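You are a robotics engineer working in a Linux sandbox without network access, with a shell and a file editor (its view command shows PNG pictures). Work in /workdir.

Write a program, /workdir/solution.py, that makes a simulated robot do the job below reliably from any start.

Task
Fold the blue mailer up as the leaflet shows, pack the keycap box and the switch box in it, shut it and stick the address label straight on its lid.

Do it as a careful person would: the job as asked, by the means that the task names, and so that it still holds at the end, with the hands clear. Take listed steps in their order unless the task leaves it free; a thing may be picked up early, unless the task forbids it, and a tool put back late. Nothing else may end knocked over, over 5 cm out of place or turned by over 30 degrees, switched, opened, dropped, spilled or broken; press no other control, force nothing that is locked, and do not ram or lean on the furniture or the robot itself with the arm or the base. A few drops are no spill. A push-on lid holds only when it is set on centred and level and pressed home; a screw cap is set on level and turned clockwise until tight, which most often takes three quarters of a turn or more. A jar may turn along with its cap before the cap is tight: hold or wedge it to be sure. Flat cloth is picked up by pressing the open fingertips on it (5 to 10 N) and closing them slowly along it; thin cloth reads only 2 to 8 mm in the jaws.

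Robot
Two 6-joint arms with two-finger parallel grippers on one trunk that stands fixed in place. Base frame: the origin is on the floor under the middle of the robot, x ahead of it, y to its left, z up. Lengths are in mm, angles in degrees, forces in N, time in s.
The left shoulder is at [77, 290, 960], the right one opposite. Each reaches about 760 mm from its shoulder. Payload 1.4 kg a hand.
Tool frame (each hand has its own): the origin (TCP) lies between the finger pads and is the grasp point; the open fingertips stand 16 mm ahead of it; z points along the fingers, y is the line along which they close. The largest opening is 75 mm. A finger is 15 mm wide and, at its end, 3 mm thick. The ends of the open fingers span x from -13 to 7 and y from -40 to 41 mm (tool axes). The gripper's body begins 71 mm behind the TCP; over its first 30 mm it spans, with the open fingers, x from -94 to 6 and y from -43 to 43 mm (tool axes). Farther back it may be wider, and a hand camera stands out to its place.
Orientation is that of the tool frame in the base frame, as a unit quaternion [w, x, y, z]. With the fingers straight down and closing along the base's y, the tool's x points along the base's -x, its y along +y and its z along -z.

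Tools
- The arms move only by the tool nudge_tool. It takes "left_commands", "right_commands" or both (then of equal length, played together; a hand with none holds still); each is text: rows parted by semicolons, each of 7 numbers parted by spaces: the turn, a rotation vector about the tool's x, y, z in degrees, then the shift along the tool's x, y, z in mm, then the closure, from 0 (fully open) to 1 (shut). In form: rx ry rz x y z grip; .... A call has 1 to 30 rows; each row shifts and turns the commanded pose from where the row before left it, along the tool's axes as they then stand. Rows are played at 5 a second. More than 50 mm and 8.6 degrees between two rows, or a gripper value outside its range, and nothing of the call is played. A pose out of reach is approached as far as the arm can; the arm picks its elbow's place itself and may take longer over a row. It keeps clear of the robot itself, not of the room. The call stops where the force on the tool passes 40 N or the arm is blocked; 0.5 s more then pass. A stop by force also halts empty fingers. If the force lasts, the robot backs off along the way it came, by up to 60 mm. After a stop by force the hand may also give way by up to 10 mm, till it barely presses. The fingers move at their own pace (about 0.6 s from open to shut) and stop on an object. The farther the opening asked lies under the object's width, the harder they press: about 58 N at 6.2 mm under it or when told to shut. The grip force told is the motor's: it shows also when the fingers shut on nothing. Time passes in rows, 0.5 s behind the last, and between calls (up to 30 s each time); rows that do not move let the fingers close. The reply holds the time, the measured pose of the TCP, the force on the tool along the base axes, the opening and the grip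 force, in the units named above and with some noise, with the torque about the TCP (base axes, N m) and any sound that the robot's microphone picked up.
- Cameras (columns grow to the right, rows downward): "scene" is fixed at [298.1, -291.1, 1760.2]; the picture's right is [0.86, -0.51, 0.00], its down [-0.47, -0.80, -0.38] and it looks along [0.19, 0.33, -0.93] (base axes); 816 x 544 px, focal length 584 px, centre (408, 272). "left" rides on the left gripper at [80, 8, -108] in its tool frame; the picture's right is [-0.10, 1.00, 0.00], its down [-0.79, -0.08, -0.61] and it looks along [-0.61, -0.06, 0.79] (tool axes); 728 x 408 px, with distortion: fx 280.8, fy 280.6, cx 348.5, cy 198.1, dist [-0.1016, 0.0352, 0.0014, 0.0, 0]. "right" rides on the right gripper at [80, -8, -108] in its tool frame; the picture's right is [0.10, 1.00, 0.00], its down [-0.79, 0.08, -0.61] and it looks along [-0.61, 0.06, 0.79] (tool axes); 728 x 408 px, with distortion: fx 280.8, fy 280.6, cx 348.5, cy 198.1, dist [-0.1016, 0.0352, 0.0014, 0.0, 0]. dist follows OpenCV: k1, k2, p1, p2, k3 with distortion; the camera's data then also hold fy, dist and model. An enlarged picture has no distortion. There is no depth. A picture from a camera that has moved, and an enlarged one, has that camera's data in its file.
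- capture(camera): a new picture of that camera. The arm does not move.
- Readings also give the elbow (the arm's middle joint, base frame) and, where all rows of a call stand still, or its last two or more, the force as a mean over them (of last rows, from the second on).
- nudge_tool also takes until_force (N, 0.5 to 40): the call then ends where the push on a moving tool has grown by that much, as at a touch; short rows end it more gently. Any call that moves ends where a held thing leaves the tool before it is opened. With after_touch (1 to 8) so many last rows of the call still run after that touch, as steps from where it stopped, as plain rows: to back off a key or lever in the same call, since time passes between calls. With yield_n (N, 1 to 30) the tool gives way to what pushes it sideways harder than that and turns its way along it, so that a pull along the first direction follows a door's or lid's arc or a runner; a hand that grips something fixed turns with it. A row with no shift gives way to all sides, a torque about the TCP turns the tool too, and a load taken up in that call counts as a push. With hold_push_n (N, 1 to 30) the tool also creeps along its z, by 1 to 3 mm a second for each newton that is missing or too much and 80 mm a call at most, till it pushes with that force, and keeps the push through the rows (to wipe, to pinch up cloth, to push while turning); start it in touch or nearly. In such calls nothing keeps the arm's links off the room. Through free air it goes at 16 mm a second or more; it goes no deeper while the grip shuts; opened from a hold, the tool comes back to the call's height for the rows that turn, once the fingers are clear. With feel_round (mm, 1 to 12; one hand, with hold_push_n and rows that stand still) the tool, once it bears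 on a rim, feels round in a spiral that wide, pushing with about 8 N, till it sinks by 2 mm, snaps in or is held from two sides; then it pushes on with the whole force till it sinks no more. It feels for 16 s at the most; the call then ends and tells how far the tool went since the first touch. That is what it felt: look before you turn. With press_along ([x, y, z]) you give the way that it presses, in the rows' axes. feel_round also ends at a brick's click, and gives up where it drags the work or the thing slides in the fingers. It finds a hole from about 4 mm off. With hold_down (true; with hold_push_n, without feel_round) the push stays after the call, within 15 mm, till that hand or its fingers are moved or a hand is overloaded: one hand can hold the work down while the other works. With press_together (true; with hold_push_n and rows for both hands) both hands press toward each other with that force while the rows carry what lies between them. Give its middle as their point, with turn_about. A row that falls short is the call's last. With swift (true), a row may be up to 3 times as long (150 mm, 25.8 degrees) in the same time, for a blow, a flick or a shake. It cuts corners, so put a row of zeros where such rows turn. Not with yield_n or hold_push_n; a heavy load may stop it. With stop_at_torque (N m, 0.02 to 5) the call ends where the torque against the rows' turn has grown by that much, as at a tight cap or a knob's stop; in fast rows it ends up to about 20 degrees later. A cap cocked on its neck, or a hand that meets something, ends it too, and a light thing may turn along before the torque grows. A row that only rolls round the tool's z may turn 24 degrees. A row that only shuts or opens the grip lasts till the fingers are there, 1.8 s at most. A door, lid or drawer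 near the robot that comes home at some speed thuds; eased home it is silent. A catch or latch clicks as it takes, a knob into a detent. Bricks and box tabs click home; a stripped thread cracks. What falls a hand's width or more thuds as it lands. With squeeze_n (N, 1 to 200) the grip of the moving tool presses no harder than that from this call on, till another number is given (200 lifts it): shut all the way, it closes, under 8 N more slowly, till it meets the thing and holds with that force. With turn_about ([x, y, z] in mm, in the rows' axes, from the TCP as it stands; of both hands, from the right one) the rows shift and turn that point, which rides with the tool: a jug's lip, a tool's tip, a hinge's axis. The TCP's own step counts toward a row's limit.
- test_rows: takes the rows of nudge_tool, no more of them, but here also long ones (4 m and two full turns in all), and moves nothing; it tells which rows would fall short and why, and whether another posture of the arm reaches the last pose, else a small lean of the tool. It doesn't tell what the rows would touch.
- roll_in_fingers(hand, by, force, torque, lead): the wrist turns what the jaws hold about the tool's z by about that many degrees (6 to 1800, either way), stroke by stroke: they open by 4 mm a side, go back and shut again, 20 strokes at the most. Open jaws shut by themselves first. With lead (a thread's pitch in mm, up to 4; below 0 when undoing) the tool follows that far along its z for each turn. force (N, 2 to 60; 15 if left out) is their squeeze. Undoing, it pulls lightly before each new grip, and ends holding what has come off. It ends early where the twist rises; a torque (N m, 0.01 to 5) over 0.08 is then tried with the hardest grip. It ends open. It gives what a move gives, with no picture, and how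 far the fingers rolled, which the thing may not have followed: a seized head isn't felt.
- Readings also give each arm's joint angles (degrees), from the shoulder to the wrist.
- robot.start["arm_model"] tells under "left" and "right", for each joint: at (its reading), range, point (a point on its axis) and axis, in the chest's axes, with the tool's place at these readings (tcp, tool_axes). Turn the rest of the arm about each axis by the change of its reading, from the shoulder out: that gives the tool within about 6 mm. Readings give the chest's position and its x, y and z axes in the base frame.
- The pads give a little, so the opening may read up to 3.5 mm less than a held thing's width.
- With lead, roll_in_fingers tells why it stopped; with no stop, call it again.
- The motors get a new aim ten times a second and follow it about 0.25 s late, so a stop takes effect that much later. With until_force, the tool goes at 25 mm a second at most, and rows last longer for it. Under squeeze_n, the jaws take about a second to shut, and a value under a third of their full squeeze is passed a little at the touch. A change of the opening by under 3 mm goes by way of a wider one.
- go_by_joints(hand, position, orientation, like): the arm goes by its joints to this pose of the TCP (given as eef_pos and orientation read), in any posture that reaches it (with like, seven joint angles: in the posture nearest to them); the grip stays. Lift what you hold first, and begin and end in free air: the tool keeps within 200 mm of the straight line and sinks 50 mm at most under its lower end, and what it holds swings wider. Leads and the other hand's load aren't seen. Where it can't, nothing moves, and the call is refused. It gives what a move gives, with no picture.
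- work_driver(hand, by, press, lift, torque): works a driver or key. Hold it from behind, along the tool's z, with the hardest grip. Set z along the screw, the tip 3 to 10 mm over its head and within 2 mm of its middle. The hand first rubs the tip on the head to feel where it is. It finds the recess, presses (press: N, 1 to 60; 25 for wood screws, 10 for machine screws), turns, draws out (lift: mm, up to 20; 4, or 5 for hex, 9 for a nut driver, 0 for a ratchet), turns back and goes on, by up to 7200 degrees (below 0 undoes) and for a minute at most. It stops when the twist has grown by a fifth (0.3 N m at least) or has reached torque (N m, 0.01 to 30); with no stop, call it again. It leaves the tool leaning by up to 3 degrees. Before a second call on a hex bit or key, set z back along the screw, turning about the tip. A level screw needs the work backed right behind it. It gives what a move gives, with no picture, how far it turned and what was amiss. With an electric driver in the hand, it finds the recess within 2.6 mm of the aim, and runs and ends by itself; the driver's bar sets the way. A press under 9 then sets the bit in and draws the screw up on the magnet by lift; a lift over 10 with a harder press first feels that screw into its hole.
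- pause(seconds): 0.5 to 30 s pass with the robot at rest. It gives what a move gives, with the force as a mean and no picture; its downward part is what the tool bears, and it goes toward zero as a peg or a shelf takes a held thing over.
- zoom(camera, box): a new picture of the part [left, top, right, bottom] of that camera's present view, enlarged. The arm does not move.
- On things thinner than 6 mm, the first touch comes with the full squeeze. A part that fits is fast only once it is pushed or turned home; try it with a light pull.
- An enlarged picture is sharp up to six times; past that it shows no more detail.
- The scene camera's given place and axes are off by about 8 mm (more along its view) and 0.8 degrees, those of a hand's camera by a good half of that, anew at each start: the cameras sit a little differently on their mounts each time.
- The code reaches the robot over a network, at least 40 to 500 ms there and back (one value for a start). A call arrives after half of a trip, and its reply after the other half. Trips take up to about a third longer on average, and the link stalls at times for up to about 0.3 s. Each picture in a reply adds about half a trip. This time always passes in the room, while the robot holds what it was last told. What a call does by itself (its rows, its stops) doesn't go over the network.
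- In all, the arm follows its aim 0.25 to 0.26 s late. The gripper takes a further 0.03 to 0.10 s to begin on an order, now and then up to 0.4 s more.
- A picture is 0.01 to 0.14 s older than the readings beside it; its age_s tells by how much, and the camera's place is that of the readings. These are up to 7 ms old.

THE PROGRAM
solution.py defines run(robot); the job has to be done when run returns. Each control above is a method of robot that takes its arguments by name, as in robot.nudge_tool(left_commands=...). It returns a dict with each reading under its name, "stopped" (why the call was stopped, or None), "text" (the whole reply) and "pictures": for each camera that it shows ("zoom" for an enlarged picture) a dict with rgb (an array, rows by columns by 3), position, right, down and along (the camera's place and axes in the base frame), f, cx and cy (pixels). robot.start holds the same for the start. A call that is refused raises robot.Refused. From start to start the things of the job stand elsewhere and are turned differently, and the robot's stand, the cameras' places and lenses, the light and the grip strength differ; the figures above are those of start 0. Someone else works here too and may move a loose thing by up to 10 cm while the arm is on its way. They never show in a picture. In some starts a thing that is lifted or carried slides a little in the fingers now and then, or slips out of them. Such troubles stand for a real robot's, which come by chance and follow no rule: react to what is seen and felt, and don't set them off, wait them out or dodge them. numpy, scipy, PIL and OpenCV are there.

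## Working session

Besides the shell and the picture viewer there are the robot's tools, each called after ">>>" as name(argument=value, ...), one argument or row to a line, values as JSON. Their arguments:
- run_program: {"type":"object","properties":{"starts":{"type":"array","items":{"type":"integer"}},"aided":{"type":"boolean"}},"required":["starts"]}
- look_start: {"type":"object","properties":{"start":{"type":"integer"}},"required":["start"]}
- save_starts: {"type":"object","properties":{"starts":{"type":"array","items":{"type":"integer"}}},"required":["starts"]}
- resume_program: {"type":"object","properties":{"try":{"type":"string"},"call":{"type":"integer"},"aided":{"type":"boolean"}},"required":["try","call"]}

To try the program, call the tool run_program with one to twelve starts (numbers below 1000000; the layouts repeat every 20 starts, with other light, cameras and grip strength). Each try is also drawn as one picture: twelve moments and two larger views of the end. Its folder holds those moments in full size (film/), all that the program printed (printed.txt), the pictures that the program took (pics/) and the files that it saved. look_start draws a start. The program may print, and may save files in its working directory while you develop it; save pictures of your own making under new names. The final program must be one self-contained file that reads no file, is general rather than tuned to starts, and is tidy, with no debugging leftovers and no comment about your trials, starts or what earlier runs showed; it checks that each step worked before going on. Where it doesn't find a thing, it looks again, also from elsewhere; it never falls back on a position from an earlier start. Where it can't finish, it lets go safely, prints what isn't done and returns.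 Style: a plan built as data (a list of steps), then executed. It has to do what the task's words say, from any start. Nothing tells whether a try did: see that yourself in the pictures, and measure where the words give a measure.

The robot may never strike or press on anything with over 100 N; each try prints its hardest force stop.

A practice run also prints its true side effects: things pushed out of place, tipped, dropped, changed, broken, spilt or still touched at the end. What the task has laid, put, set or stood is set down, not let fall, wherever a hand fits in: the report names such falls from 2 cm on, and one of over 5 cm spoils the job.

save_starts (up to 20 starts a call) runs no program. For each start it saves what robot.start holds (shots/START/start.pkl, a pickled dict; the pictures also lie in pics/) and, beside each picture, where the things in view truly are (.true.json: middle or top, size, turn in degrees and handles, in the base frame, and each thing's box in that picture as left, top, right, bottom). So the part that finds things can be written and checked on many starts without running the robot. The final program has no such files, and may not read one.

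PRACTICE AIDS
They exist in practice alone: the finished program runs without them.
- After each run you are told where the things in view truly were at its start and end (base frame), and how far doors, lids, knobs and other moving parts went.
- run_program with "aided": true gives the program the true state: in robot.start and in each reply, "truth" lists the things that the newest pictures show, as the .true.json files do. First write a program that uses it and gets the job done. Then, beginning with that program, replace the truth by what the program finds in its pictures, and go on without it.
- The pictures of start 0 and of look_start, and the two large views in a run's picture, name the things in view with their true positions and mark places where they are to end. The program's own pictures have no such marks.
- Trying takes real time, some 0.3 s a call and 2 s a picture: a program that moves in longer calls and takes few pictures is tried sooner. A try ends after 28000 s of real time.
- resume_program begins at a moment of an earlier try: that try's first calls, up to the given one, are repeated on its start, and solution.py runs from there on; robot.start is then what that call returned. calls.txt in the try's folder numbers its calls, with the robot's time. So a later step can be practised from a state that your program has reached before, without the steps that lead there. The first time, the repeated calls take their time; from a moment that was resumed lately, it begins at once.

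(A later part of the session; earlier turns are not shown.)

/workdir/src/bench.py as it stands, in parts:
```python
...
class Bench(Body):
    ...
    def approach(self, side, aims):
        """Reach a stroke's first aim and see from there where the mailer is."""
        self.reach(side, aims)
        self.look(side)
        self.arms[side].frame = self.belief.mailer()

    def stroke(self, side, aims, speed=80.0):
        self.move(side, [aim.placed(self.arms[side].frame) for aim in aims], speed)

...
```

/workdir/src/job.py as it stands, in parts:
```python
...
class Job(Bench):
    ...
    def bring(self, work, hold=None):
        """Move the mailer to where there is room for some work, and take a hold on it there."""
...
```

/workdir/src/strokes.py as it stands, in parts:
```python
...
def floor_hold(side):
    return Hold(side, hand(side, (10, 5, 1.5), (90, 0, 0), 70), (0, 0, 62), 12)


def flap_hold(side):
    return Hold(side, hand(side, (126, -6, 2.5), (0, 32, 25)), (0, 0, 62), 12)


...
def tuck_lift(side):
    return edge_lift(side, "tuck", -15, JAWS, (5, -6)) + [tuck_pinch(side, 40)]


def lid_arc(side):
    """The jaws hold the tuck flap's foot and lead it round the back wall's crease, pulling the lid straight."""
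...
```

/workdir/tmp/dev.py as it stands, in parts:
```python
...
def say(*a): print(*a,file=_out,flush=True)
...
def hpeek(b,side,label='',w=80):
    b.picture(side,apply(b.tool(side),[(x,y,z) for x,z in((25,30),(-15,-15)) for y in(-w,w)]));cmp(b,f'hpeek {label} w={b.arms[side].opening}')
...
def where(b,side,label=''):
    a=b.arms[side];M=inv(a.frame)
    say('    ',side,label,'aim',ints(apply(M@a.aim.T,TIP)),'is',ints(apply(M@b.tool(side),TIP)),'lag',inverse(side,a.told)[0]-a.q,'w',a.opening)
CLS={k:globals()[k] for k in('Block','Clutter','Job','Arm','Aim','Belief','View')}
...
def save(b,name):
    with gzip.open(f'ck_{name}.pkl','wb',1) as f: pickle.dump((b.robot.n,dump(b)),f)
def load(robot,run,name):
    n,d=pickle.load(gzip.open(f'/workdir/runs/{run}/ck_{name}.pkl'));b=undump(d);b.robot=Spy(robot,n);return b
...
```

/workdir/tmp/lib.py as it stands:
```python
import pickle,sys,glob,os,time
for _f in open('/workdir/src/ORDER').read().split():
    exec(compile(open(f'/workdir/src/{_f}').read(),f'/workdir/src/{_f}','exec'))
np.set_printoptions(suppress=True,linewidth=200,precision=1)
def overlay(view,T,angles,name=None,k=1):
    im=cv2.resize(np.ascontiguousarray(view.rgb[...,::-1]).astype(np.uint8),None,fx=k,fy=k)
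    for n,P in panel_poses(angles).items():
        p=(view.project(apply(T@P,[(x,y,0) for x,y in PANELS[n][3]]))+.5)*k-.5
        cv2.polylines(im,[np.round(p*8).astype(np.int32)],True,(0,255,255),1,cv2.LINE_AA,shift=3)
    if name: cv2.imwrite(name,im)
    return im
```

>>> run_program(
  starts=[0,2,4,10],
  aided=true,
)

```text
start 0: the program ran to its end; ended at 48 s after 41 calls; force stops 0; side effects: post box is still touched; picture: runs/077_start0/film.png
truly, at the start (base frame, mm): blue mailer middle [442.0, 79.0, 741.0], turned -122.0 degrees; keycap box middle [621.0, 276.0, 748.0], turned -135.0 degrees; blue mailer inside top [445.0, 77.0, 743.0], turned -122.0 degrees; switch box middle [464.0, -206.0, 748.0], turned -98.0 degrees; address label middle [580.0, -156.0, 815.0], turned -110.0 degrees; blue mailer front wall middle [375.0, 122.0, 741.0], turned to 0.0 degrees (shut 90.0, open 0.0); blue mailer right front ear middle [323.0, 38.0, 741.0], turned to -0.0 degrees (shut 90.0, open 0.0); blue mailer left front ear middle [429.0, 204.0, 741.0], turned to -0.0 degrees (shut 90.0, open 0.0); blue mailer right outer wall middle [383.0, -13.0, 741.0], turned to -0.0 degrees (shut 90.0, open 0.0); blue mailer left outer wall middle [500.0, 171.0, 741.0], turned to -0.0 degrees (shut 90.0, open 0.0); blue mailer right wall top middle [366.0, -39.0, 741.0], turned to -0.0 degrees (shut 90.0, open 0.0); blue mailer left wall top middle [517.0, 198.0, 741.0], turned to -0.0 degrees (shut 90.0, open 0.0); blue mailer right inner wall middle [349.0, -66.0, 741.0], turned to -0.0 degrees (shut 90.0, open 0.0); blue mailer back wall middle [508.0, 37.0, 741.0], turned to -0.0 degrees (shut 90.0, open 0.0); blue mailer left inner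 wall middle [534.0, 224.0, 741.0], turned to -0.0 degrees (shut 90.0, open 0.0); blue mailer right back ear middle [454.0, -46.0, 741.0], turned to 0.0 degrees (shut 90.0, open 0.0)
truly, at the end (base frame, mm): blue mailer middle [364.0, 188.0, 741.0], turned -116.0 degrees; keycap box middle [621.0, 276.0, 748.0], turned -135.0 degrees; blue mailer inside top [367.0, 186.0, 743.0], turned -116.0 degrees; switch box middle [464.0, -206.0, 748.0], turned -98.0 degrees; address label middle [580.0, -156.0, 815.0], turned -110.0 degrees; blue mailer front wall middle [293.0, 222.0, 742.0], turned to 0.2 degrees (shut 90.0, open 0.0); blue mailer left front ear middle [337.0, 310.0, 742.0], turned to 0.3 degrees (shut 90.0, open 0.0); blue mailer left outer wall middle [411.0, 286.0, 742.0], turned to 0.1 degrees (shut 90.0, open 0.0); blue mailer right front ear middle [251.0, 133.0, 742.0], turned to 0.5 degrees (shut 90.0, open 0.0); blue mailer back wall middle [435.0, 153.0, 742.0], turned to 0.0 degrees (shut 90.0, open 0.0); blue mailer right outer wall middle [316.0, 90.0, 742.0], turned to 0.2 degrees (shut 90.0, open 0.0); blue mailer left wall top middle [425.0, 314.0, 742.0], turned to 0.0 degrees (shut 90.0, open 0.0); blue mailer left back ear middle [477.0, 243.0, 742.0], turned to 0.4 degrees (shut 90.0, open 0.0); blue mailer right wall top middle [302.0, 61.0, 742.0], turned to -0.1 degrees (shut 90.0, open 0.0); blue mailer right back ear middle [390.0, 65.0, 742.0], turned to 0.1 degrees (shut 90.0, open 0.0); blue mailer left inner wall middle [439.0, 342.0, 742.0], turned to 0.0 degrees (shut 90.0, open 0.0)
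truly, parts that move: blue mailer front wall turns from 90 (shut) to 0 (open) degrees: 0 at the start, 0 to 0.2 on the way, 0.2 at the end; blue mailer right front ear turns from 90 (shut) to 0 (open) degrees: -0 at the start, -0 to 0.5 on the way, 0.5 at the end; blue mailer left front ear turns from 90 (shut) to 0 (open) degrees: -0 at the start, -0 to 0.3 on the way, 0.3 at the end; blue mailer right outer wall turns from 90 (shut) to 0 (open) degrees: -0 at the start, -0 to 0.2 on the way, 0.2 at the end; blue mailer left outer wall turns from 90 (shut) to 0 (open) degrees: -0 at the start, -0 to 0.1 on the way, 0.1 at the end; blue mailer right wall top turns from 90 (shut) to 0 (open) degrees: -0 at the start, -0.1 to -0 on the way, -0.1 at the end; blue mailer left wall top turns from 90 (shut) to 0 (open) degrees: -0 at the start, -0 to -0 on the way, 0 at the end; blue mailer right inner wall turns from 90 (shut) to 0 (open) degrees: -0 at the start, -0 to -0 on the way, -0 at the end

start 2: the program ran to its end; ended at 42 s after 34 calls; force stops 0; side effects: none; picture: runs/077_start2/film.png
truly, at the start (base frame, mm): blue mailer middle [239.0, 103.0, 741.0], turned -79.0 degrees; keycap box middle [356.0, 335.0, 748.0], turned 178.0 degrees; blue mailer inside top [243.0, 104.0, 743.0], turned -79.0 degrees; switch box middle [217.0, -183.0, 748.0], turned 100.0 degrees; address label middle [354.0, -130.0, 815.0], turned -121.0 degrees; blue mailer right inner wall middle [271.0, -66.0, 741.0], turned to -0.0 degrees (shut 90.0, open 0.0); blue mailer right wall top middle [266.0, -35.0, 741.0], turned to -0.0 degrees (shut 90.0, open 0.0); label feeder middle [390.0, -152.0, 777.0], turned -121.0 degrees; blue mailer right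 outer wall middle [260.0, -4.0, 741.0], turned to -0.0 degrees (shut 90.0, open 0.0); blue mailer left back ear middle [297.0, 215.0, 741.0], turned to 0.0 degrees (shut 90.0, open 0.0); blue mailer left outer wall middle [219.0, 210.0, 741.0], turned to -0.0 degrees (shut 90.0, open 0.0); blue mailer right front ear middle [182.0, -9.0, 741.0], turned to -0.0 degrees (shut 90.0, open 0.0); blue mailer back wall middle [317.0, 118.0, 741.0], turned to -0.0 degrees (shut 90.0, open 0.0); blue mailer left wall top middle [213.0, 241.0, 741.0], turned to -0.0 degrees (shut 90.0, open 0.0); blue mailer right back ear middle [334.0, 20.0, 741.0], turned to 0.0 degrees (shut 90.0, open 0.0); blue mailer left lid wing middle [376.0, 220.0, 741.0], turned to 0.0 degrees (shut 90.0, open 0.0)
truly, at the end (base frame, mm): blue mailer middle [239.0, 103.0, 741.0], turned -79.0 degrees; keycap box middle [356.0, 335.0, 748.0], turned 178.0 degrees; blue mailer inside top [243.0, 104.0, 743.0], turned -79.0 degrees; switch box middle [217.0, -183.0, 748.0], turned 100.0 degrees; address label middle [354.0, -130.0, 815.0], turned -121.0 degrees; green plug middle [197.0, 488.0, 748.0], turned 90.0 degrees; processor middle [445.0, -465.0, 757.0], turned -90.0 degrees; chip heat sink middle [445.0, -395.0, 748.0], turned -90.0 degrees; processor rest middle [445.0, -465.0, 747.0], turned -90.0 degrees; blue plug middle [341.0, 464.0, 748.0], turned 90.0 degrees; label feeder middle [390.0, -152.0, 777.0], turned -121.0 degrees; processor cooler middle [555.0, -465.0, 761.0], turned -90.0 degrees; cooler fan middle [555.0, -375.0, 747.0], turned -90.0 degrees; blue mailer left inner wall middle [207.0, 272.0, 741.0], turned to -0.0 degrees (shut 90.0, open 0.0); blue mailer left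 wall top middle [213.0, 241.0, 741.0], turned to -0.0 degrees (shut 90.0, open 0.0); mainboard test rig middle [530.0, -630.0, 765.0], turned -90.0 degrees
truly, parts that move: blue mailer right inner wall turns from 90 (shut) to 0 (open) degrees: -0 at the start, -0 to -0 on the way, -0 at the end; blue mailer right wall top turns from 90 (shut) to 0 (open) degrees: -0 at the start, -0 to -0 on the way, -0 at the end; blue mailer right outer wall turns from 90 (shut) to 0 (open) degrees: -0 at the start, -0 to -0 on the way, -0 at the end; blue mailer left back ear turns from 90 (shut) to 0 (open) degrees: 0 at the start, 0 to 0 on the way, 0 at the end; blue mailer left outer wall turns from 90 (shut) to 0 (open) degrees: -0 at the start, -0 to -0 on the way, -0 at the end; blue mailer right front ear turns from 90 (shut) to 0 (open) degrees: -0 at the start, -0 to -0 on the way, -0 at the end; blue mailer back wall turns from 90 (shut) to 0 (open) degrees: -0 at the start, -0 to -0 on the way, -0 at the end; blue mailer left wall top turns from 90 (shut) to 0 (open) degrees: -0 at the start, -0 to -0 on the way, -0 at the end

start 4: the program ran to its end; ended at 80 s after 47 calls; force stops 0; side effects: post box right side is still touched; picture: runs/077_start4/film.png
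truly, at the start (base frame, mm): blue mailer middle [325.0, -43.0, 741.0], turned -59.0 degrees; keycap box middle [476.0, 233.0, 748.0], turned -90.0 degrees; blue mailer inside top [329.0, -41.0, 743.0], turned -59.0 degrees; switch box middle [267.0, -240.0, 748.0], turned -54.0 degrees; address label middle [514.0, -192.0, 815.0], turned -79.0 degrees; blue mailer left outer wall middle [269.0, 50.0, 741.0], turned to -0.0 degrees (shut 90.0, open 0.0); blue mailer left wall top middle [253.0, 78.0, 741.0], turned to -0.0 degrees (shut 90.0, open 0.0); blue mailer right front ear middle [310.0, -168.0, 741.0], turned to -0.0 degrees (shut 90.0, open 0.0); blue mailer left inner wall middle [237.0, 104.0, 741.0], turned to -0.0 degrees (shut 90.0, open 0.0); blue mailer left front ear middle [208.0, 2.0, 741.0], turned to -0.0 degrees (shut 90.0, open 0.0); blue mailer left back ear middle [341.0, 82.0, 741.0], turned to 0.0 degrees (shut 90.0, open 0.0); blue mailer right wall top middle [398.0, -164.0, 741.0], turned to -0.0 degrees (shut 90.0, open 0.0); blue mailer right inner wall middle [414.0, -190.0, 741.0], turned to -0.0 degrees (shut 90.0, open 0.0); blue mailer right outer wall middle [381.0, -136.0, 741.0], turned to -0.0 degrees (shut 90.0, open 0.0); blue mailer front wall middle [258.0, -83.0, 741.0], turned to 0.0 degrees (shut 90.0, open 0.0); blue mailer back wall middle [393.0, -2.0, 741.0], turned to -0.0 degrees (shut 90.0, open 0.0)
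truly, at the end (base frame, mm): blue mailer middle [288.0, 3.0, 742.0], turned -57.0 degrees; keycap box middle [476.0, 233.0, 748.0], turned -90.0 degrees; blue mailer inside top [291.0, 5.0, 743.0], turned -57.0 degrees; switch box middle [267.0, -240.0, 748.0], turned -54.0 degrees; address label middle [514.0, -192.0, 815.0], turned -79.0 degrees; blue mailer right wall top middle [364.0, -116.0, 741.0], turned to 0.6 degrees (shut 90.0, open 0.0); blue mailer right outer wall middle [346.0, -89.0, 741.0], turned to -0.1 degrees (shut 90.0, open 0.0); blue mailer tuck flap middle [481.0, 127.0, 742.0], turned to 1.2 degrees (shut 90.0, open 0.0); blue mailer right inner wall middle [380.0, -142.0, 742.0], turned to 0.0 degrees (shut 90.0, open 0.0); blue mailer lid middle [419.0, 88.0, 742.0], turned to -0.4 degrees (shut 90.0, open 0.0); blue mailer right front ear middle [276.0, -122.0, 742.0], turned to 0.1 degrees (shut 90.0, open 0.0); blue mailer right lid wing middle [468.0, 12.0, 742.0], turned to -0.0 degrees (shut 90.0, open 0.0); blue mailer right back ear middle [406.0, -38.0, 742.0], turned to 0.0 degrees (shut 90.0, open 0.0); blue mailer left lid wing middle [371.0, 163.0, 742.0], turned to 0.0 degrees (shut 90.0, open 0.0); blue mailer back wall middle [354.0, 46.0, 742.0], turned to 0.2 degrees (shut 90.0, open 0.0); blue mailer front wall middle [221.0, -40.0, 742.0], turned to 0.1 degrees (shut 90.0, open 0.0)
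truly, parts that move: blue mailer left outer wall turns from 90 (shut) to 0 (open) degrees: -0 at the start, -0 to 0.1 on the way, 0.1 at the end; blue mailer left wall top turns from 90 (shut) to 0 (open) degrees: -0 at the start, -0 to -0 on the way, -0 at the end; blue mailer right front ear turns from 90 (shut) to 0 (open) degrees: -0 at the start, -0 to 0.1 on the way, 0.1 at the end; blue mailer left inner wall turns from 90 (shut) to 0 (open) degrees: -0 at the start, -0 to -0 on the way, -0 at the end; blue mailer left front ear turns from 90 (shut) to 0 (open) degrees: -0 at the start, -0 to -0 on the way, 0 at the end; blue mailer left back ear turns from 90 (shut) to 0 (open) degrees: 0 at the start, 0 to 0.1 on the way, 0.1 at the end; blue mailer right wall top turns from 90 (shut) to 0 (open) degrees: -0 at the start, -0 to 0.6 on the way, 0.6 at the end; blue mailer right inner wall turns from 90 (shut) to 0 (open) degrees: -0 at the start, -0 to -0 on the way, 0 at the end

start 10: the program ran to its end; ended at 57 s after 38 calls; force stops 1, the hardest at 40 N; side effects: post box is still touched; picture: runs/077_start10/film.png
truly, at the start (base frame, mm): blue mailer middle [302.0, 50.0, 741.0], turned -88.0 degrees; keycap box middle [575.0, 260.0, 748.0], turned -105.0 degrees; blue mailer inside top [306.0, 50.0, 743.0], turned -88.0 degrees; switch box middle [386.0, -183.0, 748.0], turned -41.0 degrees; address label middle [466.0, -133.0, 815.0], turned -86.0 degrees; blue mailer left back ear middle [377.0, 151.0, 741.0], turned to 0.0 degrees (shut 90.0, open 0.0); blue mailer left wall top middle [298.0, 191.0, 741.0], turned to -0.0 degrees (shut 90.0, open 0.0); blue mailer left outer wall middle [299.0, 159.0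, 741.0], turned to -0.0 degrees (shut 90.0, open 0.0); blue mailer left inner wall middle [297.0, 222.0, 741.0], turned to -0.0 degrees (shut 90.0, open 0.0); blue mailer right inner wall middle [307.0, -121.0, 741.0], turned to -0.0 degrees (shut 90.0, open 0.0); blue mailer right wall top middle [306.0, -90.0, 741.0], turned to -0.0 degrees (shut 90.0, open 0.0); label feeder middle [509.0, -130.0, 777.0], turned -86.0 degrees; blue mailer left lid wing middle [456.0, 145.0, 741.0], turned to 0.0 degrees (shut 90.0, open 0.0); blue mailer right outer wall middle [305.0, -59.0, 741.0], turned to -0.0 degrees (shut 90.0, open 0.0); blue mailer right back ear middle [383.0, -46.0, 741.0], turned to 0.0 degrees (shut 90.0, open 0.0); blue mailer left front ear middle [222.0, 147.0, 741.0], turned to -0.0 degrees (shut 90.0, open 0.0)
truly, at the end (base frame, mm): blue mailer middle [292.0, 104.0, 741.0], turned -86.0 degrees; keycap box middle [575.0, 260.0, 748.0], turned -105.0 degrees; blue mailer inside top [296.0, 105.0, 743.0], turned -86.0 degrees; switch box middle [386.0, -183.0, 748.0], turned -41.0 degrees; address label middle [466.0, -133.0, 815.0], turned -86.0 degrees; blue mailer front wall middle [214.0, 99.0, 742.0], turned to 0.3 degrees (shut 90.0, open 0.0); blue mailer back wall middle [371.0, 110.0, 742.0], turned to 0.1 degrees (shut 90.0, open 0.0); blue mailer left outer wall middle [284.0, 213.0, 742.0], turned to 0.1 degrees (shut 90.0, open 0.0); blue mailer left front ear middle [208.0, 198.0, 742.0], turned to 0.0 degrees (shut 90.0, open 0.0); blue mailer left back ear middle [363.0, 208.0, 742.0], turned to 0.1 degrees (shut 90.0, open 0.0); blue mailer right outer wall middle [300.0, -4.0, 742.0], turned to 0.4 degrees (shut 90.0, open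 0.0); blue mailer left wall top middle [282.0, 245.0, 742.0], turned to -0.0 degrees (shut 90.0, open 0.0); blue mailer right front ear middle [221.0, 0.0, 742.0], turned to 0.4 degrees (shut 90.0, open 0.0); blue mailer right back ear middle [376.0, 11.0, 742.0], turned to 0.4 degrees (shut 90.0, open 0.0); blue mailer right wall top middle [302.0, -36.0, 742.0], turned to 0.0 degrees (shut 90.0, open 0.0); blue mailer lid middle [448.0, 115.0, 742.0], turned to -0.1 degrees (shut 90.0, open 0.0)
truly, parts that move: blue mailer left back ear turns from 90 (shut) to 0 (open) degrees: 0 at the start, 0 to 0.1 on the way, 0.1 at the end; blue mailer left wall top turns from 90 (shut) to 0 (open) degrees: -0 at the start, -0 to -0 on the way, -0 at the end; blue mailer left outer wall turns from 90 (shut) to 0 (open) degrees: -0 at the start, -0 to 0.1 on the way, 0.1 at the end; blue mailer left inner wall turns from 90 (shut) to 0 (open) degrees: -0 at the start, -0 to -0 on the way, -0 at the end; blue mailer right inner wall turns from 90 (shut) to 0 (open) degrees: -0 at the start, -0 to -0 on the way, -0 at the end; blue mailer right wall top turns from 90 (shut) to 0 (open) degrees: -0 at the start, -0 to -0 on the way, 0 at the end; blue mailer left lid wing turns from 90 (shut) to 0 (open) degrees: 0 at the start, 0 to 0 on the way, 0 at the end; blue mailer right outer wall turns from 90 (shut) to 0 (open) degrees: -0 at the start, -0 to 0.4 on the way, 0.4 at the end
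```

```bash
cd /workdir && ./sum; ./show 4
```

```text
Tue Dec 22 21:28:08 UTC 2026
077_start0: ## 4 lift the lid call 35 t 33.0 cpu 3
      TROUBLE 4 Trouble('there is no room on the table for this') ['lift_lid:self.bring(lifting(side), flap_hold(OTHE', 'bring:self.carry(handle.side, work + [(handle.', 'carry:raise Trouble("there is no room on the t']
077_start10: ## 4 lift the lid call 33 t 44.2 cpu 3
      ! 37 ['stopped in row 7 (left hand): the force on the tool passed its limit at 40 N (the readings are from after the stop); the commanded pose is now the measured one']
      TROUBLE 4 Trouble('the left arm was stopped (stopped in row 7 (left hand): the force on the tool passed its limit at 40 N (the readings are from after the stop); the commanded pose is now the measured one)') ['lift_lid:self.bring(
077_start2: ## 4 lift the lid call 33 t 37.7 cpu 3
      TROUBLE 4 Trouble('there is no room on the table for this') ['lift_lid:self.bring(lifting(side), flap_hold(OTHE', 'bring:raise Trouble("there is no room on the t']
077_start4: ## 4 lift the lid call 31 t 46.7 cpu 3
      TROUBLE 4 Trouble("the tuck flap didn't come up") ['lift_lid:raise Trouble("the tuck flap didn\'t come']
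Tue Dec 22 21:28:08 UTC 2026
=== runs/077_start0
## 4 lift the lid call 35 t 33.0 cpu 3
  37 l UNSEEN 47/119 442,73,-121 err 4,-1,-1 
   site 335,190,-83 -3
  40 s 185/255 361,178,-114 err -3,-10,2 
   site 365,250,-114 -19
TROUBLE 4 Trouble('there is no room on the table for this') ['lift_lid:self.bring(lifting(side), flap_hold(OTHE', 'bring:self.carry(handle.side, work + [(handle.', 'carry:raise Trouble("there is no ro
  41 peek failed 361,178,-114 err -3,-10,2 
=== runs/077_start10
## 4 lift the lid call 33 t 44.2 cpu 3
  35 l 81/123 307,54,-88 err 4,0,-0 
   site 290,130,-66 14
   ! 37 ['stopped in row 7 (left hand): the force on the tool passed its limit at 40 N (the readings are from after the stop); the commanded pose is now the measured one']
TROUBLE 4 Trouble('the left arm was stopped (stopped in row 7 (left hand): the force on the tool passed its limit at 40 N (the readings are from after the stop); the commanded pose is now the measured
  38 peek failed 307,54,-88 err 15,-50,-2 
=== runs/077_start2
## 4 lift the lid call 33 t 37.7 cpu 3
   site 260,115,-64 -20
TROUBLE 4 Trouble('there is no room on the table for this') ['lift_lid:self.bring(lifting(side), flap_hold(OTHE', 'bring:raise Trouble("there is no room on the t']
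  34 peek failed 237,105,-79 err -2,2,0 
=== runs/077_start4
## 4 lift the lid call 31 t 46.7 cpu 3
  33 l 113/127 327,-39,-59 err 2,4,0 
   site 290,10,-59 14
  36 s 178/266 301,2,-59 err 2,4,-0 
   site 290,10,-59 14
  38 s 176/268 294,9,-59 err 2,4,0 
  41 r 133/154 294,9,-59 err 2,4,0 
  44 l 105/115 294,9,-59 err 2,4,0 
     left pinch 46 aim 15,207,9 is 14,196,6 lag [-0.3  0.8 -0.7  0.8 -0.3 -0.6] w 0.0
TROUBLE 4 Trouble("the tuck flap didn't come up") ['lift_lid:raise Trouble("the tuck flap didn\'t come']
  47 peek failed 294,9,-59 err 6,6,-2 tuck=30/1
```

```bash
cd /workdir && cat > tmp/r.py <<'E'

def run(robot):
    b=load(robot,'077_start4',4);side=L
    hold=flap_hold(R);b.bring([(side, tuck_lift(side)[::3] + lid_arc(side)[3:8:2], hold.aim)],hold)
    lift=tuck_lift(side);b.approach(side,lift);save(b,'a');say('saved',b.robot.n)
    b.stroke(side,lift[:2],50)
    for a in lift[2:8]:
        b.stroke(side,[a],50);where(b,side);hpeek(b,side,w=60)
E
./mk tmp/r.py; cat last
```

```text
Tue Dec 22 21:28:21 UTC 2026
#!/bin/bash
# show log of newest run, montage of pics whose number >= $1 into tmp/a.png
cd /workdir; d=$(ls -d runs/* | tail -1); echo $d; date; cat $d/log.txt | sed -E "s/ (${HIDE:-XX})=[-0-9na\/]+//g" | cut -c1-220
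fs=$(ls $d/pics/*.png 2>/dev/null | grep -v "/000_" | tail -${1:-12}); [ -z "$fs" ] && fs=$d/film.png
python3 tmp/mont.py tmp/a.png ${2:-4} ${3:-400} $fs
```

>>> resume_program(
  try="077_start4",
  call=31,
  aided=true,
)

```text
start 4: the program crashed; ended at 56 s after 4 calls; force stops 1, the hardest at 40 N; side effects: post box is still touched; picture: runs/078_start4/film.png
truly, at the start (base frame, mm): blue mailer middle [325.0, -43.0, 741.0], turned -59.0 degrees; keycap box middle [476.0, 233.0, 748.0], turned -90.0 degrees; blue mailer inside top [329.0, -41.0, 743.0], turned -59.0 degrees; switch box middle [267.0, -240.0, 748.0], turned -54.0 degrees; address label middle [514.0, -192.0, 815.0], turned -79.0 degrees; blue mailer left outer wall middle [269.0, 50.0, 741.0], turned to -0.0 degrees (shut 90.0, open 0.0); blue mailer left wall top middle [253.0, 78.0, 741.0], turned to -0.0 degrees (shut 90.0, open 0.0); blue mailer right front ear middle [310.0, -168.0, 741.0], turned to -0.0 degrees (shut 90.0, open 0.0); blue mailer left inner wall middle [237.0, 104.0, 741.0], turned to -0.0 degrees (shut 90.0, open 0.0); blue mailer left front ear middle [208.0, 2.0, 741.0], turned to -0.0 degrees (shut 90.0, open 0.0); blue mailer left back ear middle [341.0, 82.0, 741.0], turned to 0.0 degrees (shut 90.0, open 0.0); blue mailer right wall top middle [398.0, -164.0, 741.0], turned to -0.0 degrees (shut 90.0, open 0.0); blue mailer right inner wall middle [414.0, -190.0, 741.0], turned to -0.0 degrees (shut 90.0, open 0.0); blue mailer right outer wall middle [381.0, -136.0, 741.0], turned to -0.0 degrees (shut 90.0, open 0.0); blue mailer front wall middle [258.0, -83.0, 741.0], turned to 0.0 degrees (shut 90.0, open 0.0); blue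 mailer back wall middle [393.0, -2.0, 741.0], turned to -0.0 degrees (shut 90.0, open 0.0)
truly, at the end (base frame, mm): blue mailer middle [315.0, -27.0, 741.0], turned -59.0 degrees; keycap box middle [476.0, 233.0, 748.0], turned -90.0 degrees; blue mailer inside top [318.0, -25.0, 743.0], turned -59.0 degrees; switch box middle [267.0, -240.0, 748.0], turned -54.0 degrees; address label middle [514.0, -192.0, 815.0], turned -79.0 degrees; blue mailer front wall middle [248.0, -67.0, 742.0], turned to 0.1 degrees (shut 90.0, open 0.0); blue mailer back wall middle [383.0, 14.0, 742.0], turned to 0.0 degrees (shut 90.0, open 0.0); blue mailer left outer wall middle [259.0, 67.0, 742.0], turned to 0.1 degrees (shut 90.0, open 0.0); blue mailer left front ear middle [198.0, 18.0, 742.0], turned to 0.0 degrees (shut 90.0, open 0.0); blue mailer left back ear middle [331.0, 98.0, 742.0], turned to 0.1 degrees (shut 90.0, open 0.0); blue mailer left wall top middle [243.0, 94.0, 742.0], turned to -0.0 degrees (shut 90.0, open 0.0); blue mailer right outer wall middle [371.0, -120.0, 742.0], turned to 0.2 degrees (shut 90.0, open 0.0); blue mailer right front ear middle [299.0, -152.0, 742.0], turned to 0.0 degrees (shut 90.0, open 0.0); blue mailer right back ear middle [432.0, -72.0, 742.0], turned to 0.0 degrees (shut 90.0, open 0.0); blue mailer left inner wall middle [227.0, 121.0, 742.0], turned to -0.0 degrees (shut 90.0, open 0.0); blue mailer right wall top middle [387.0, -148.0, 742.0], turned to 0.0 degrees (shut 90.0, open 0.0)
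truly, parts that move: blue mailer left outer wall turns from 90 (shut) to 0 (open) degrees: -0 at the start, -0 to 0.1 on the way, 0.1 at the end; blue mailer left wall top turns from 90 (shut) to 0 (open) degrees: -0 at the start, -0 to -0 on the way, -0 at the end; blue mailer right front ear turns from 90 (shut) to 0 (open) degrees: -0 at the start, -0 to -0 on the way, 0 at the end; blue mailer left inner wall turns from 90 (shut) to 0 (open) degrees: -0 at the start, -0 to -0 on the way, -0 at the end; blue mailer left front ear turns from 90 (shut) to 0 (open) degrees: -0 at the start, -0 to -0 on the way, 0 at the end; blue mailer left back ear turns from 90 (shut) to 0 (open) degrees: 0 at the start, 0 to 0.1 on the way, 0.1 at the end; blue mailer right wall top turns from 90 (shut) to 0 (open) degrees: -0 at the start, -0 to -0 on the way, 0 at the end; blue mailer right inner wall turns from 90 (shut) to 0 (open) degrees: -0 at the start, -0 to -0 on the way, -0 at the end
Traceback (most recent call last):
  File "solution.py", line 1925, in run
    hold=flap_hold(R);b.bring([(side, tuck_lift(side)[::3] + lid_arc(side)[3:8:2], hold.aim)],hold)
                      ~~~~~~~^^^^^^^^^^^^^^^^^^^^^^^^^^^^^^^^^^^^^^^^^^^^^^^^^^^^^^^^^^^^^^^^^^^^^^
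  File "solution.py", line 1533, in bring
    self.carry(handle.side, work + [(handle.side, handle.way, None)])
    ~~~~~~~~~~^^^^^^^^^^^^^^^^^^^^^^^^^^^^^^^^^^^^^^^^^^^^^^^^^^^^^^^
  File "solution.py", line 1355, in carry
    self.move(side, [Aim(D @ start.T, start.opening, start.force + pull) for D in moves] + [start.placed(moves[-1])], 90)
    ~~~~~~~~~^^^^^^^^^^^^^^^^^^^^^^^^^^^^^^^^^^^^^^^^^^^^^^^^^^^^^^^^^^^^^^^^^^^^^^^^^^^^^^^^^^^^^^^^^^^^^^^^^^^^^^^^^^^^
  File "solution.py", line 923, in move
    self.play(side, self.steps(side, aims, speed, by_joints))
    ~~~~~~~~~^^^^^^^^^^^^^^^^^^^^^^^^^^^^^^^^^^^^^^^^^^^^^^^^
  File "solution.py", line 918, in play
    raise Trouble(f"the {side} arm was stopped ({why})")
<run_path>.Trouble: the left arm was stopped (stopped in row 6 (left hand): the force on the tool passed its limit at 40 N (the readings are from after the stop); the commanded pose is now the measured one)
```

```bash
cd /workdir && tail -13 runs/078*/log.txt; RAW=1 python3 tmp/lk.py 78_4:-6,-5,-4,-3,-2,-1
```

```text
  33 l 111/126 327,-39,-59 err 2,4,0 
   site 290,10,-59 14
   ! 35 ['stopped in row 6 (left hand): the force on the tool passed its limit at 40 N (the readings are from after the stop); the commanded pose is now the measured one']Traceback (most recent call last):
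  File "/workdir/tmp/lk.py", line 37, in <module>
    ks=[K[int(c)]] if c[0]=='-' else [k for k in K if int(c.split('-')[0])<=k<=int(c.split('-')[-1])]
        ~^^^^^^^^
IndexError: list index out of range
```

View /workdir/tmp/a.png

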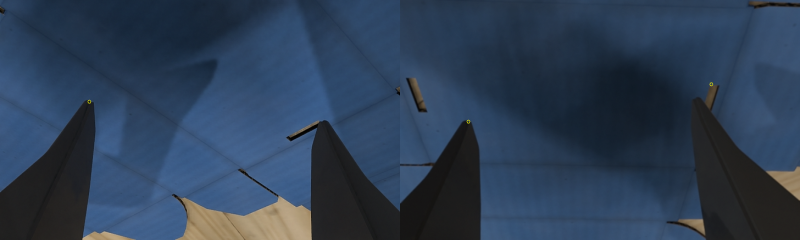

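```bash
cd /workdir && sed -i 's/(90, 0, 0), 70), (0, 0, 62), 12)/(90, 0, 0), 70), (0, 0, 62), 6)/' src/strokes.py && sed -i "s/,'w',a.opening)$/,'w',a.opening,'F',ints(b.robot.reply.get(side+'_wrist_force',[])))/" tmp/dev.py && ./mk tmp/r.py
```

```text
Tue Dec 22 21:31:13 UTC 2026
```

>>> resume_program(
  try="077_start4",
  call=31,
  aided=true,
)

```text
start 4: the program ran to its end; ended at 84 s after 28 calls; force stops 0; side effects: post box flap is still touched; post box right side is still touched; picture: runs/079_start4/film.png
truly, at the start (base frame, mm): blue mailer middle [325.0, -43.0, 741.0], turned -59.0 degrees; keycap box middle [476.0, 233.0, 748.0], turned -90.0 degrees; blue mailer inside top [329.0, -41.0, 743.0], turned -59.0 degrees; switch box middle [267.0, -240.0, 748.0], turned -54.0 degrees; address label middle [514.0, -192.0, 815.0], turned -79.0 degrees; blue mailer left outer wall middle [269.0, 50.0, 741.0], turned to -0.0 degrees (shut 90.0, open 0.0); blue mailer left wall top middle [253.0, 78.0, 741.0], turned to -0.0 degrees (shut 90.0, open 0.0); blue mailer right front ear middle [310.0, -168.0, 741.0], turned to -0.0 degrees (shut 90.0, open 0.0); blue mailer left inner wall middle [237.0, 104.0, 741.0], turned to -0.0 degrees (shut 90.0, open 0.0); blue mailer left front ear middle [208.0, 2.0, 741.0], turned to -0.0 degrees (shut 90.0, open 0.0); blue mailer left back ear middle [341.0, 82.0, 741.0], turned to 0.0 degrees (shut 90.0, open 0.0); blue mailer right wall top middle [398.0, -164.0, 741.0], turned to -0.0 degrees (shut 90.0, open 0.0); blue mailer right inner wall middle [414.0, -190.0, 741.0], turned to -0.0 degrees (shut 90.0, open 0.0); blue mailer right outer wall middle [381.0, -136.0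, 741.0], turned to -0.0 degrees (shut 90.0, open 0.0); blue mailer front wall middle [258.0, -83.0, 741.0], turned to 0.0 degrees (shut 90.0, open 0.0); blue mailer back wall middle [393.0, -2.0, 741.0], turned to -0.0 degrees (shut 90.0, open 0.0)
truly, at the end (base frame, mm): blue mailer middle [291.0, 3.0, 742.0], turned -59.0 degrees; keycap box middle [476.0, 233.0, 748.0], turned -90.0 degrees; blue mailer inside top [294.0, 5.0, 743.0], turned -59.0 degrees; switch box middle [267.0, -240.0, 748.0], turned -54.0 degrees; address label middle [514.0, -192.0, 815.0], turned -79.0 degrees; blue mailer right wall top middle [363.0, -118.0, 741.0], turned to 0.6 degrees (shut 90.0, open 0.0); blue mailer tuck flap middle [486.0, 120.0, 772.0], turned to 1.5 degrees (shut 90.0, open 0.0); blue mailer right outer wall middle [347.0, -90.0, 741.0], turned to -0.1 degrees (shut 90.0, open 0.0); blue mailer right inner wall middle [379.0, -144.0, 742.0], turned to 0.0 degrees (shut 90.0, open 0.0); blue mailer lid middle [424.0, 83.0, 757.0], turned to 6.0 degrees (shut 90.0, open 0.0); blue mailer right front ear middle [275.0, -121.0, 742.0], turned to 0.0 degrees (shut 90.0, open 0.0); blue mailer right back ear middle [408.0, -42.0, 744.0], turned to 0.2 degrees (shut 90.0, open 0.0); blue mailer right lid wing middle [470.0, 6.0, 757.0], turned to 0.1 degrees (shut 90.0, open 0.0); blue mailer left lid wing middle [379.0, 160.0, 757.0], turned to 0.0 degrees (shut 90.0, open 0.0); blue mailer back wall middle [359.0, 44.0, 744.0], turned to 5.5 degrees (shut 90.0, open 0.0); blue mailer front wall middle [223.0, -37.0, 742.0], turned to 0.1 degrees (shut 90.0, open 0.0)
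truly, parts that move: blue mailer left outer wall turns from 90 (shut) to 0 (open) degrees: -0 at the start, -0 to 0.1 on the way, 0 at the end; blue mailer left wall top turns from 90 (shut) to 0 (open) degrees: -0 at the start, -0 to -0 on the way, 0 at the end; blue mailer right front ear turns from 90 (shut) to 0 (open) degrees: -0 at the start, -0 to -0 on the way, 0 at the end; blue mailer left inner wall turns from 90 (shut) to 0 (open) degrees: -0 at the start, -0 to -0 on the way, 0 at the end; blue mailer left front ear turns from 90 (shut) to 0 (open) degrees: -0 at the start, -0 to -0 on the way, 0 at the end; blue mailer left back ear turns from 90 (shut) to 0 (open) degrees: 0 at the start, 0 to 0.1 on the way, 0.1 at the end; blue mailer right wall top turns from 90 (shut) to 0 (open) degrees: -0 at the start, -0 to 0.6 on the way, 0.6 at the end; blue mailer right inner wall turns from 90 (shut) to 0 (open) degrees: -0 at the start, -0 to -0 on the way, 0 at the end
```

```bash
cd /workdir && tail -19 runs/079*/log.txt; RAW=1 python3 tmp/lk.py 79_4:-6,-5,-4,-3,-2,-1
```

```text
   site 290,10,-60 14
  38 s 179/269 300,3,-60 err 2,4,0 
   site 290,10,-60 14
  40 s 181/267 294,8,-60 err 2,4,0 
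  43 r 139/163 294,8,-60 err 2,4,0 
  46 l 101/109 294,8,-60 err 2,4,0 
saved 46
     left  aim 15,227,1 is 13,227,2 lag [ 0.2  2.1 -0.5 -0.3 -0.6 -0.1] w 73.8 F -5,3,5
  49 hpeek  w=73.8 294,8,-60 err 2,4,0 
     left  aim 15,217,1 is 14,217,3 lag [ 1.2  0.1  0.5  1.5 -2.7  0.9] w 74.3 F 5,1,0
  51 hpeek  w=74.3 294,8,-60 err 2,4,0 
     left  aim 15,217,7 is 12,216,2 lag [ 0.8 -0.8 -0.2  2.  -1.9  1.1] w 74.3 F 3,1,-2
  53 hpeek  w=74.3 294,8,-60 err 2,4,0 
     left  aim 15,214,16 is 13,215,12 lag [ 1.1 -1.3  0.9  1.5 -1.5  1.1] w 74.4 F 12,-2,-1
  55 hpeek  w=74.4 294,8,-60 err 2,4,0 
     left  aim 15,208,26 is 13,214,23 lag [ 1.1 -0.9  0.2  2.2 -2.4  1.1] w 74.4 F 15,-4,-2
  57 hpeek  w=74.4 294,8,-60 err 2,4,0 back=0/4 lid=0/4
     left  aim 15,199,33 is 12,210,33 lag [ 1.4 -0.9  0.8  1.7 -3.3  1.4] w 74.4 F 10,-0,-0
  59 hpeek  w=74.4 294,8,-60 err 3,5,-1 back=0/6 lid=0/6
```

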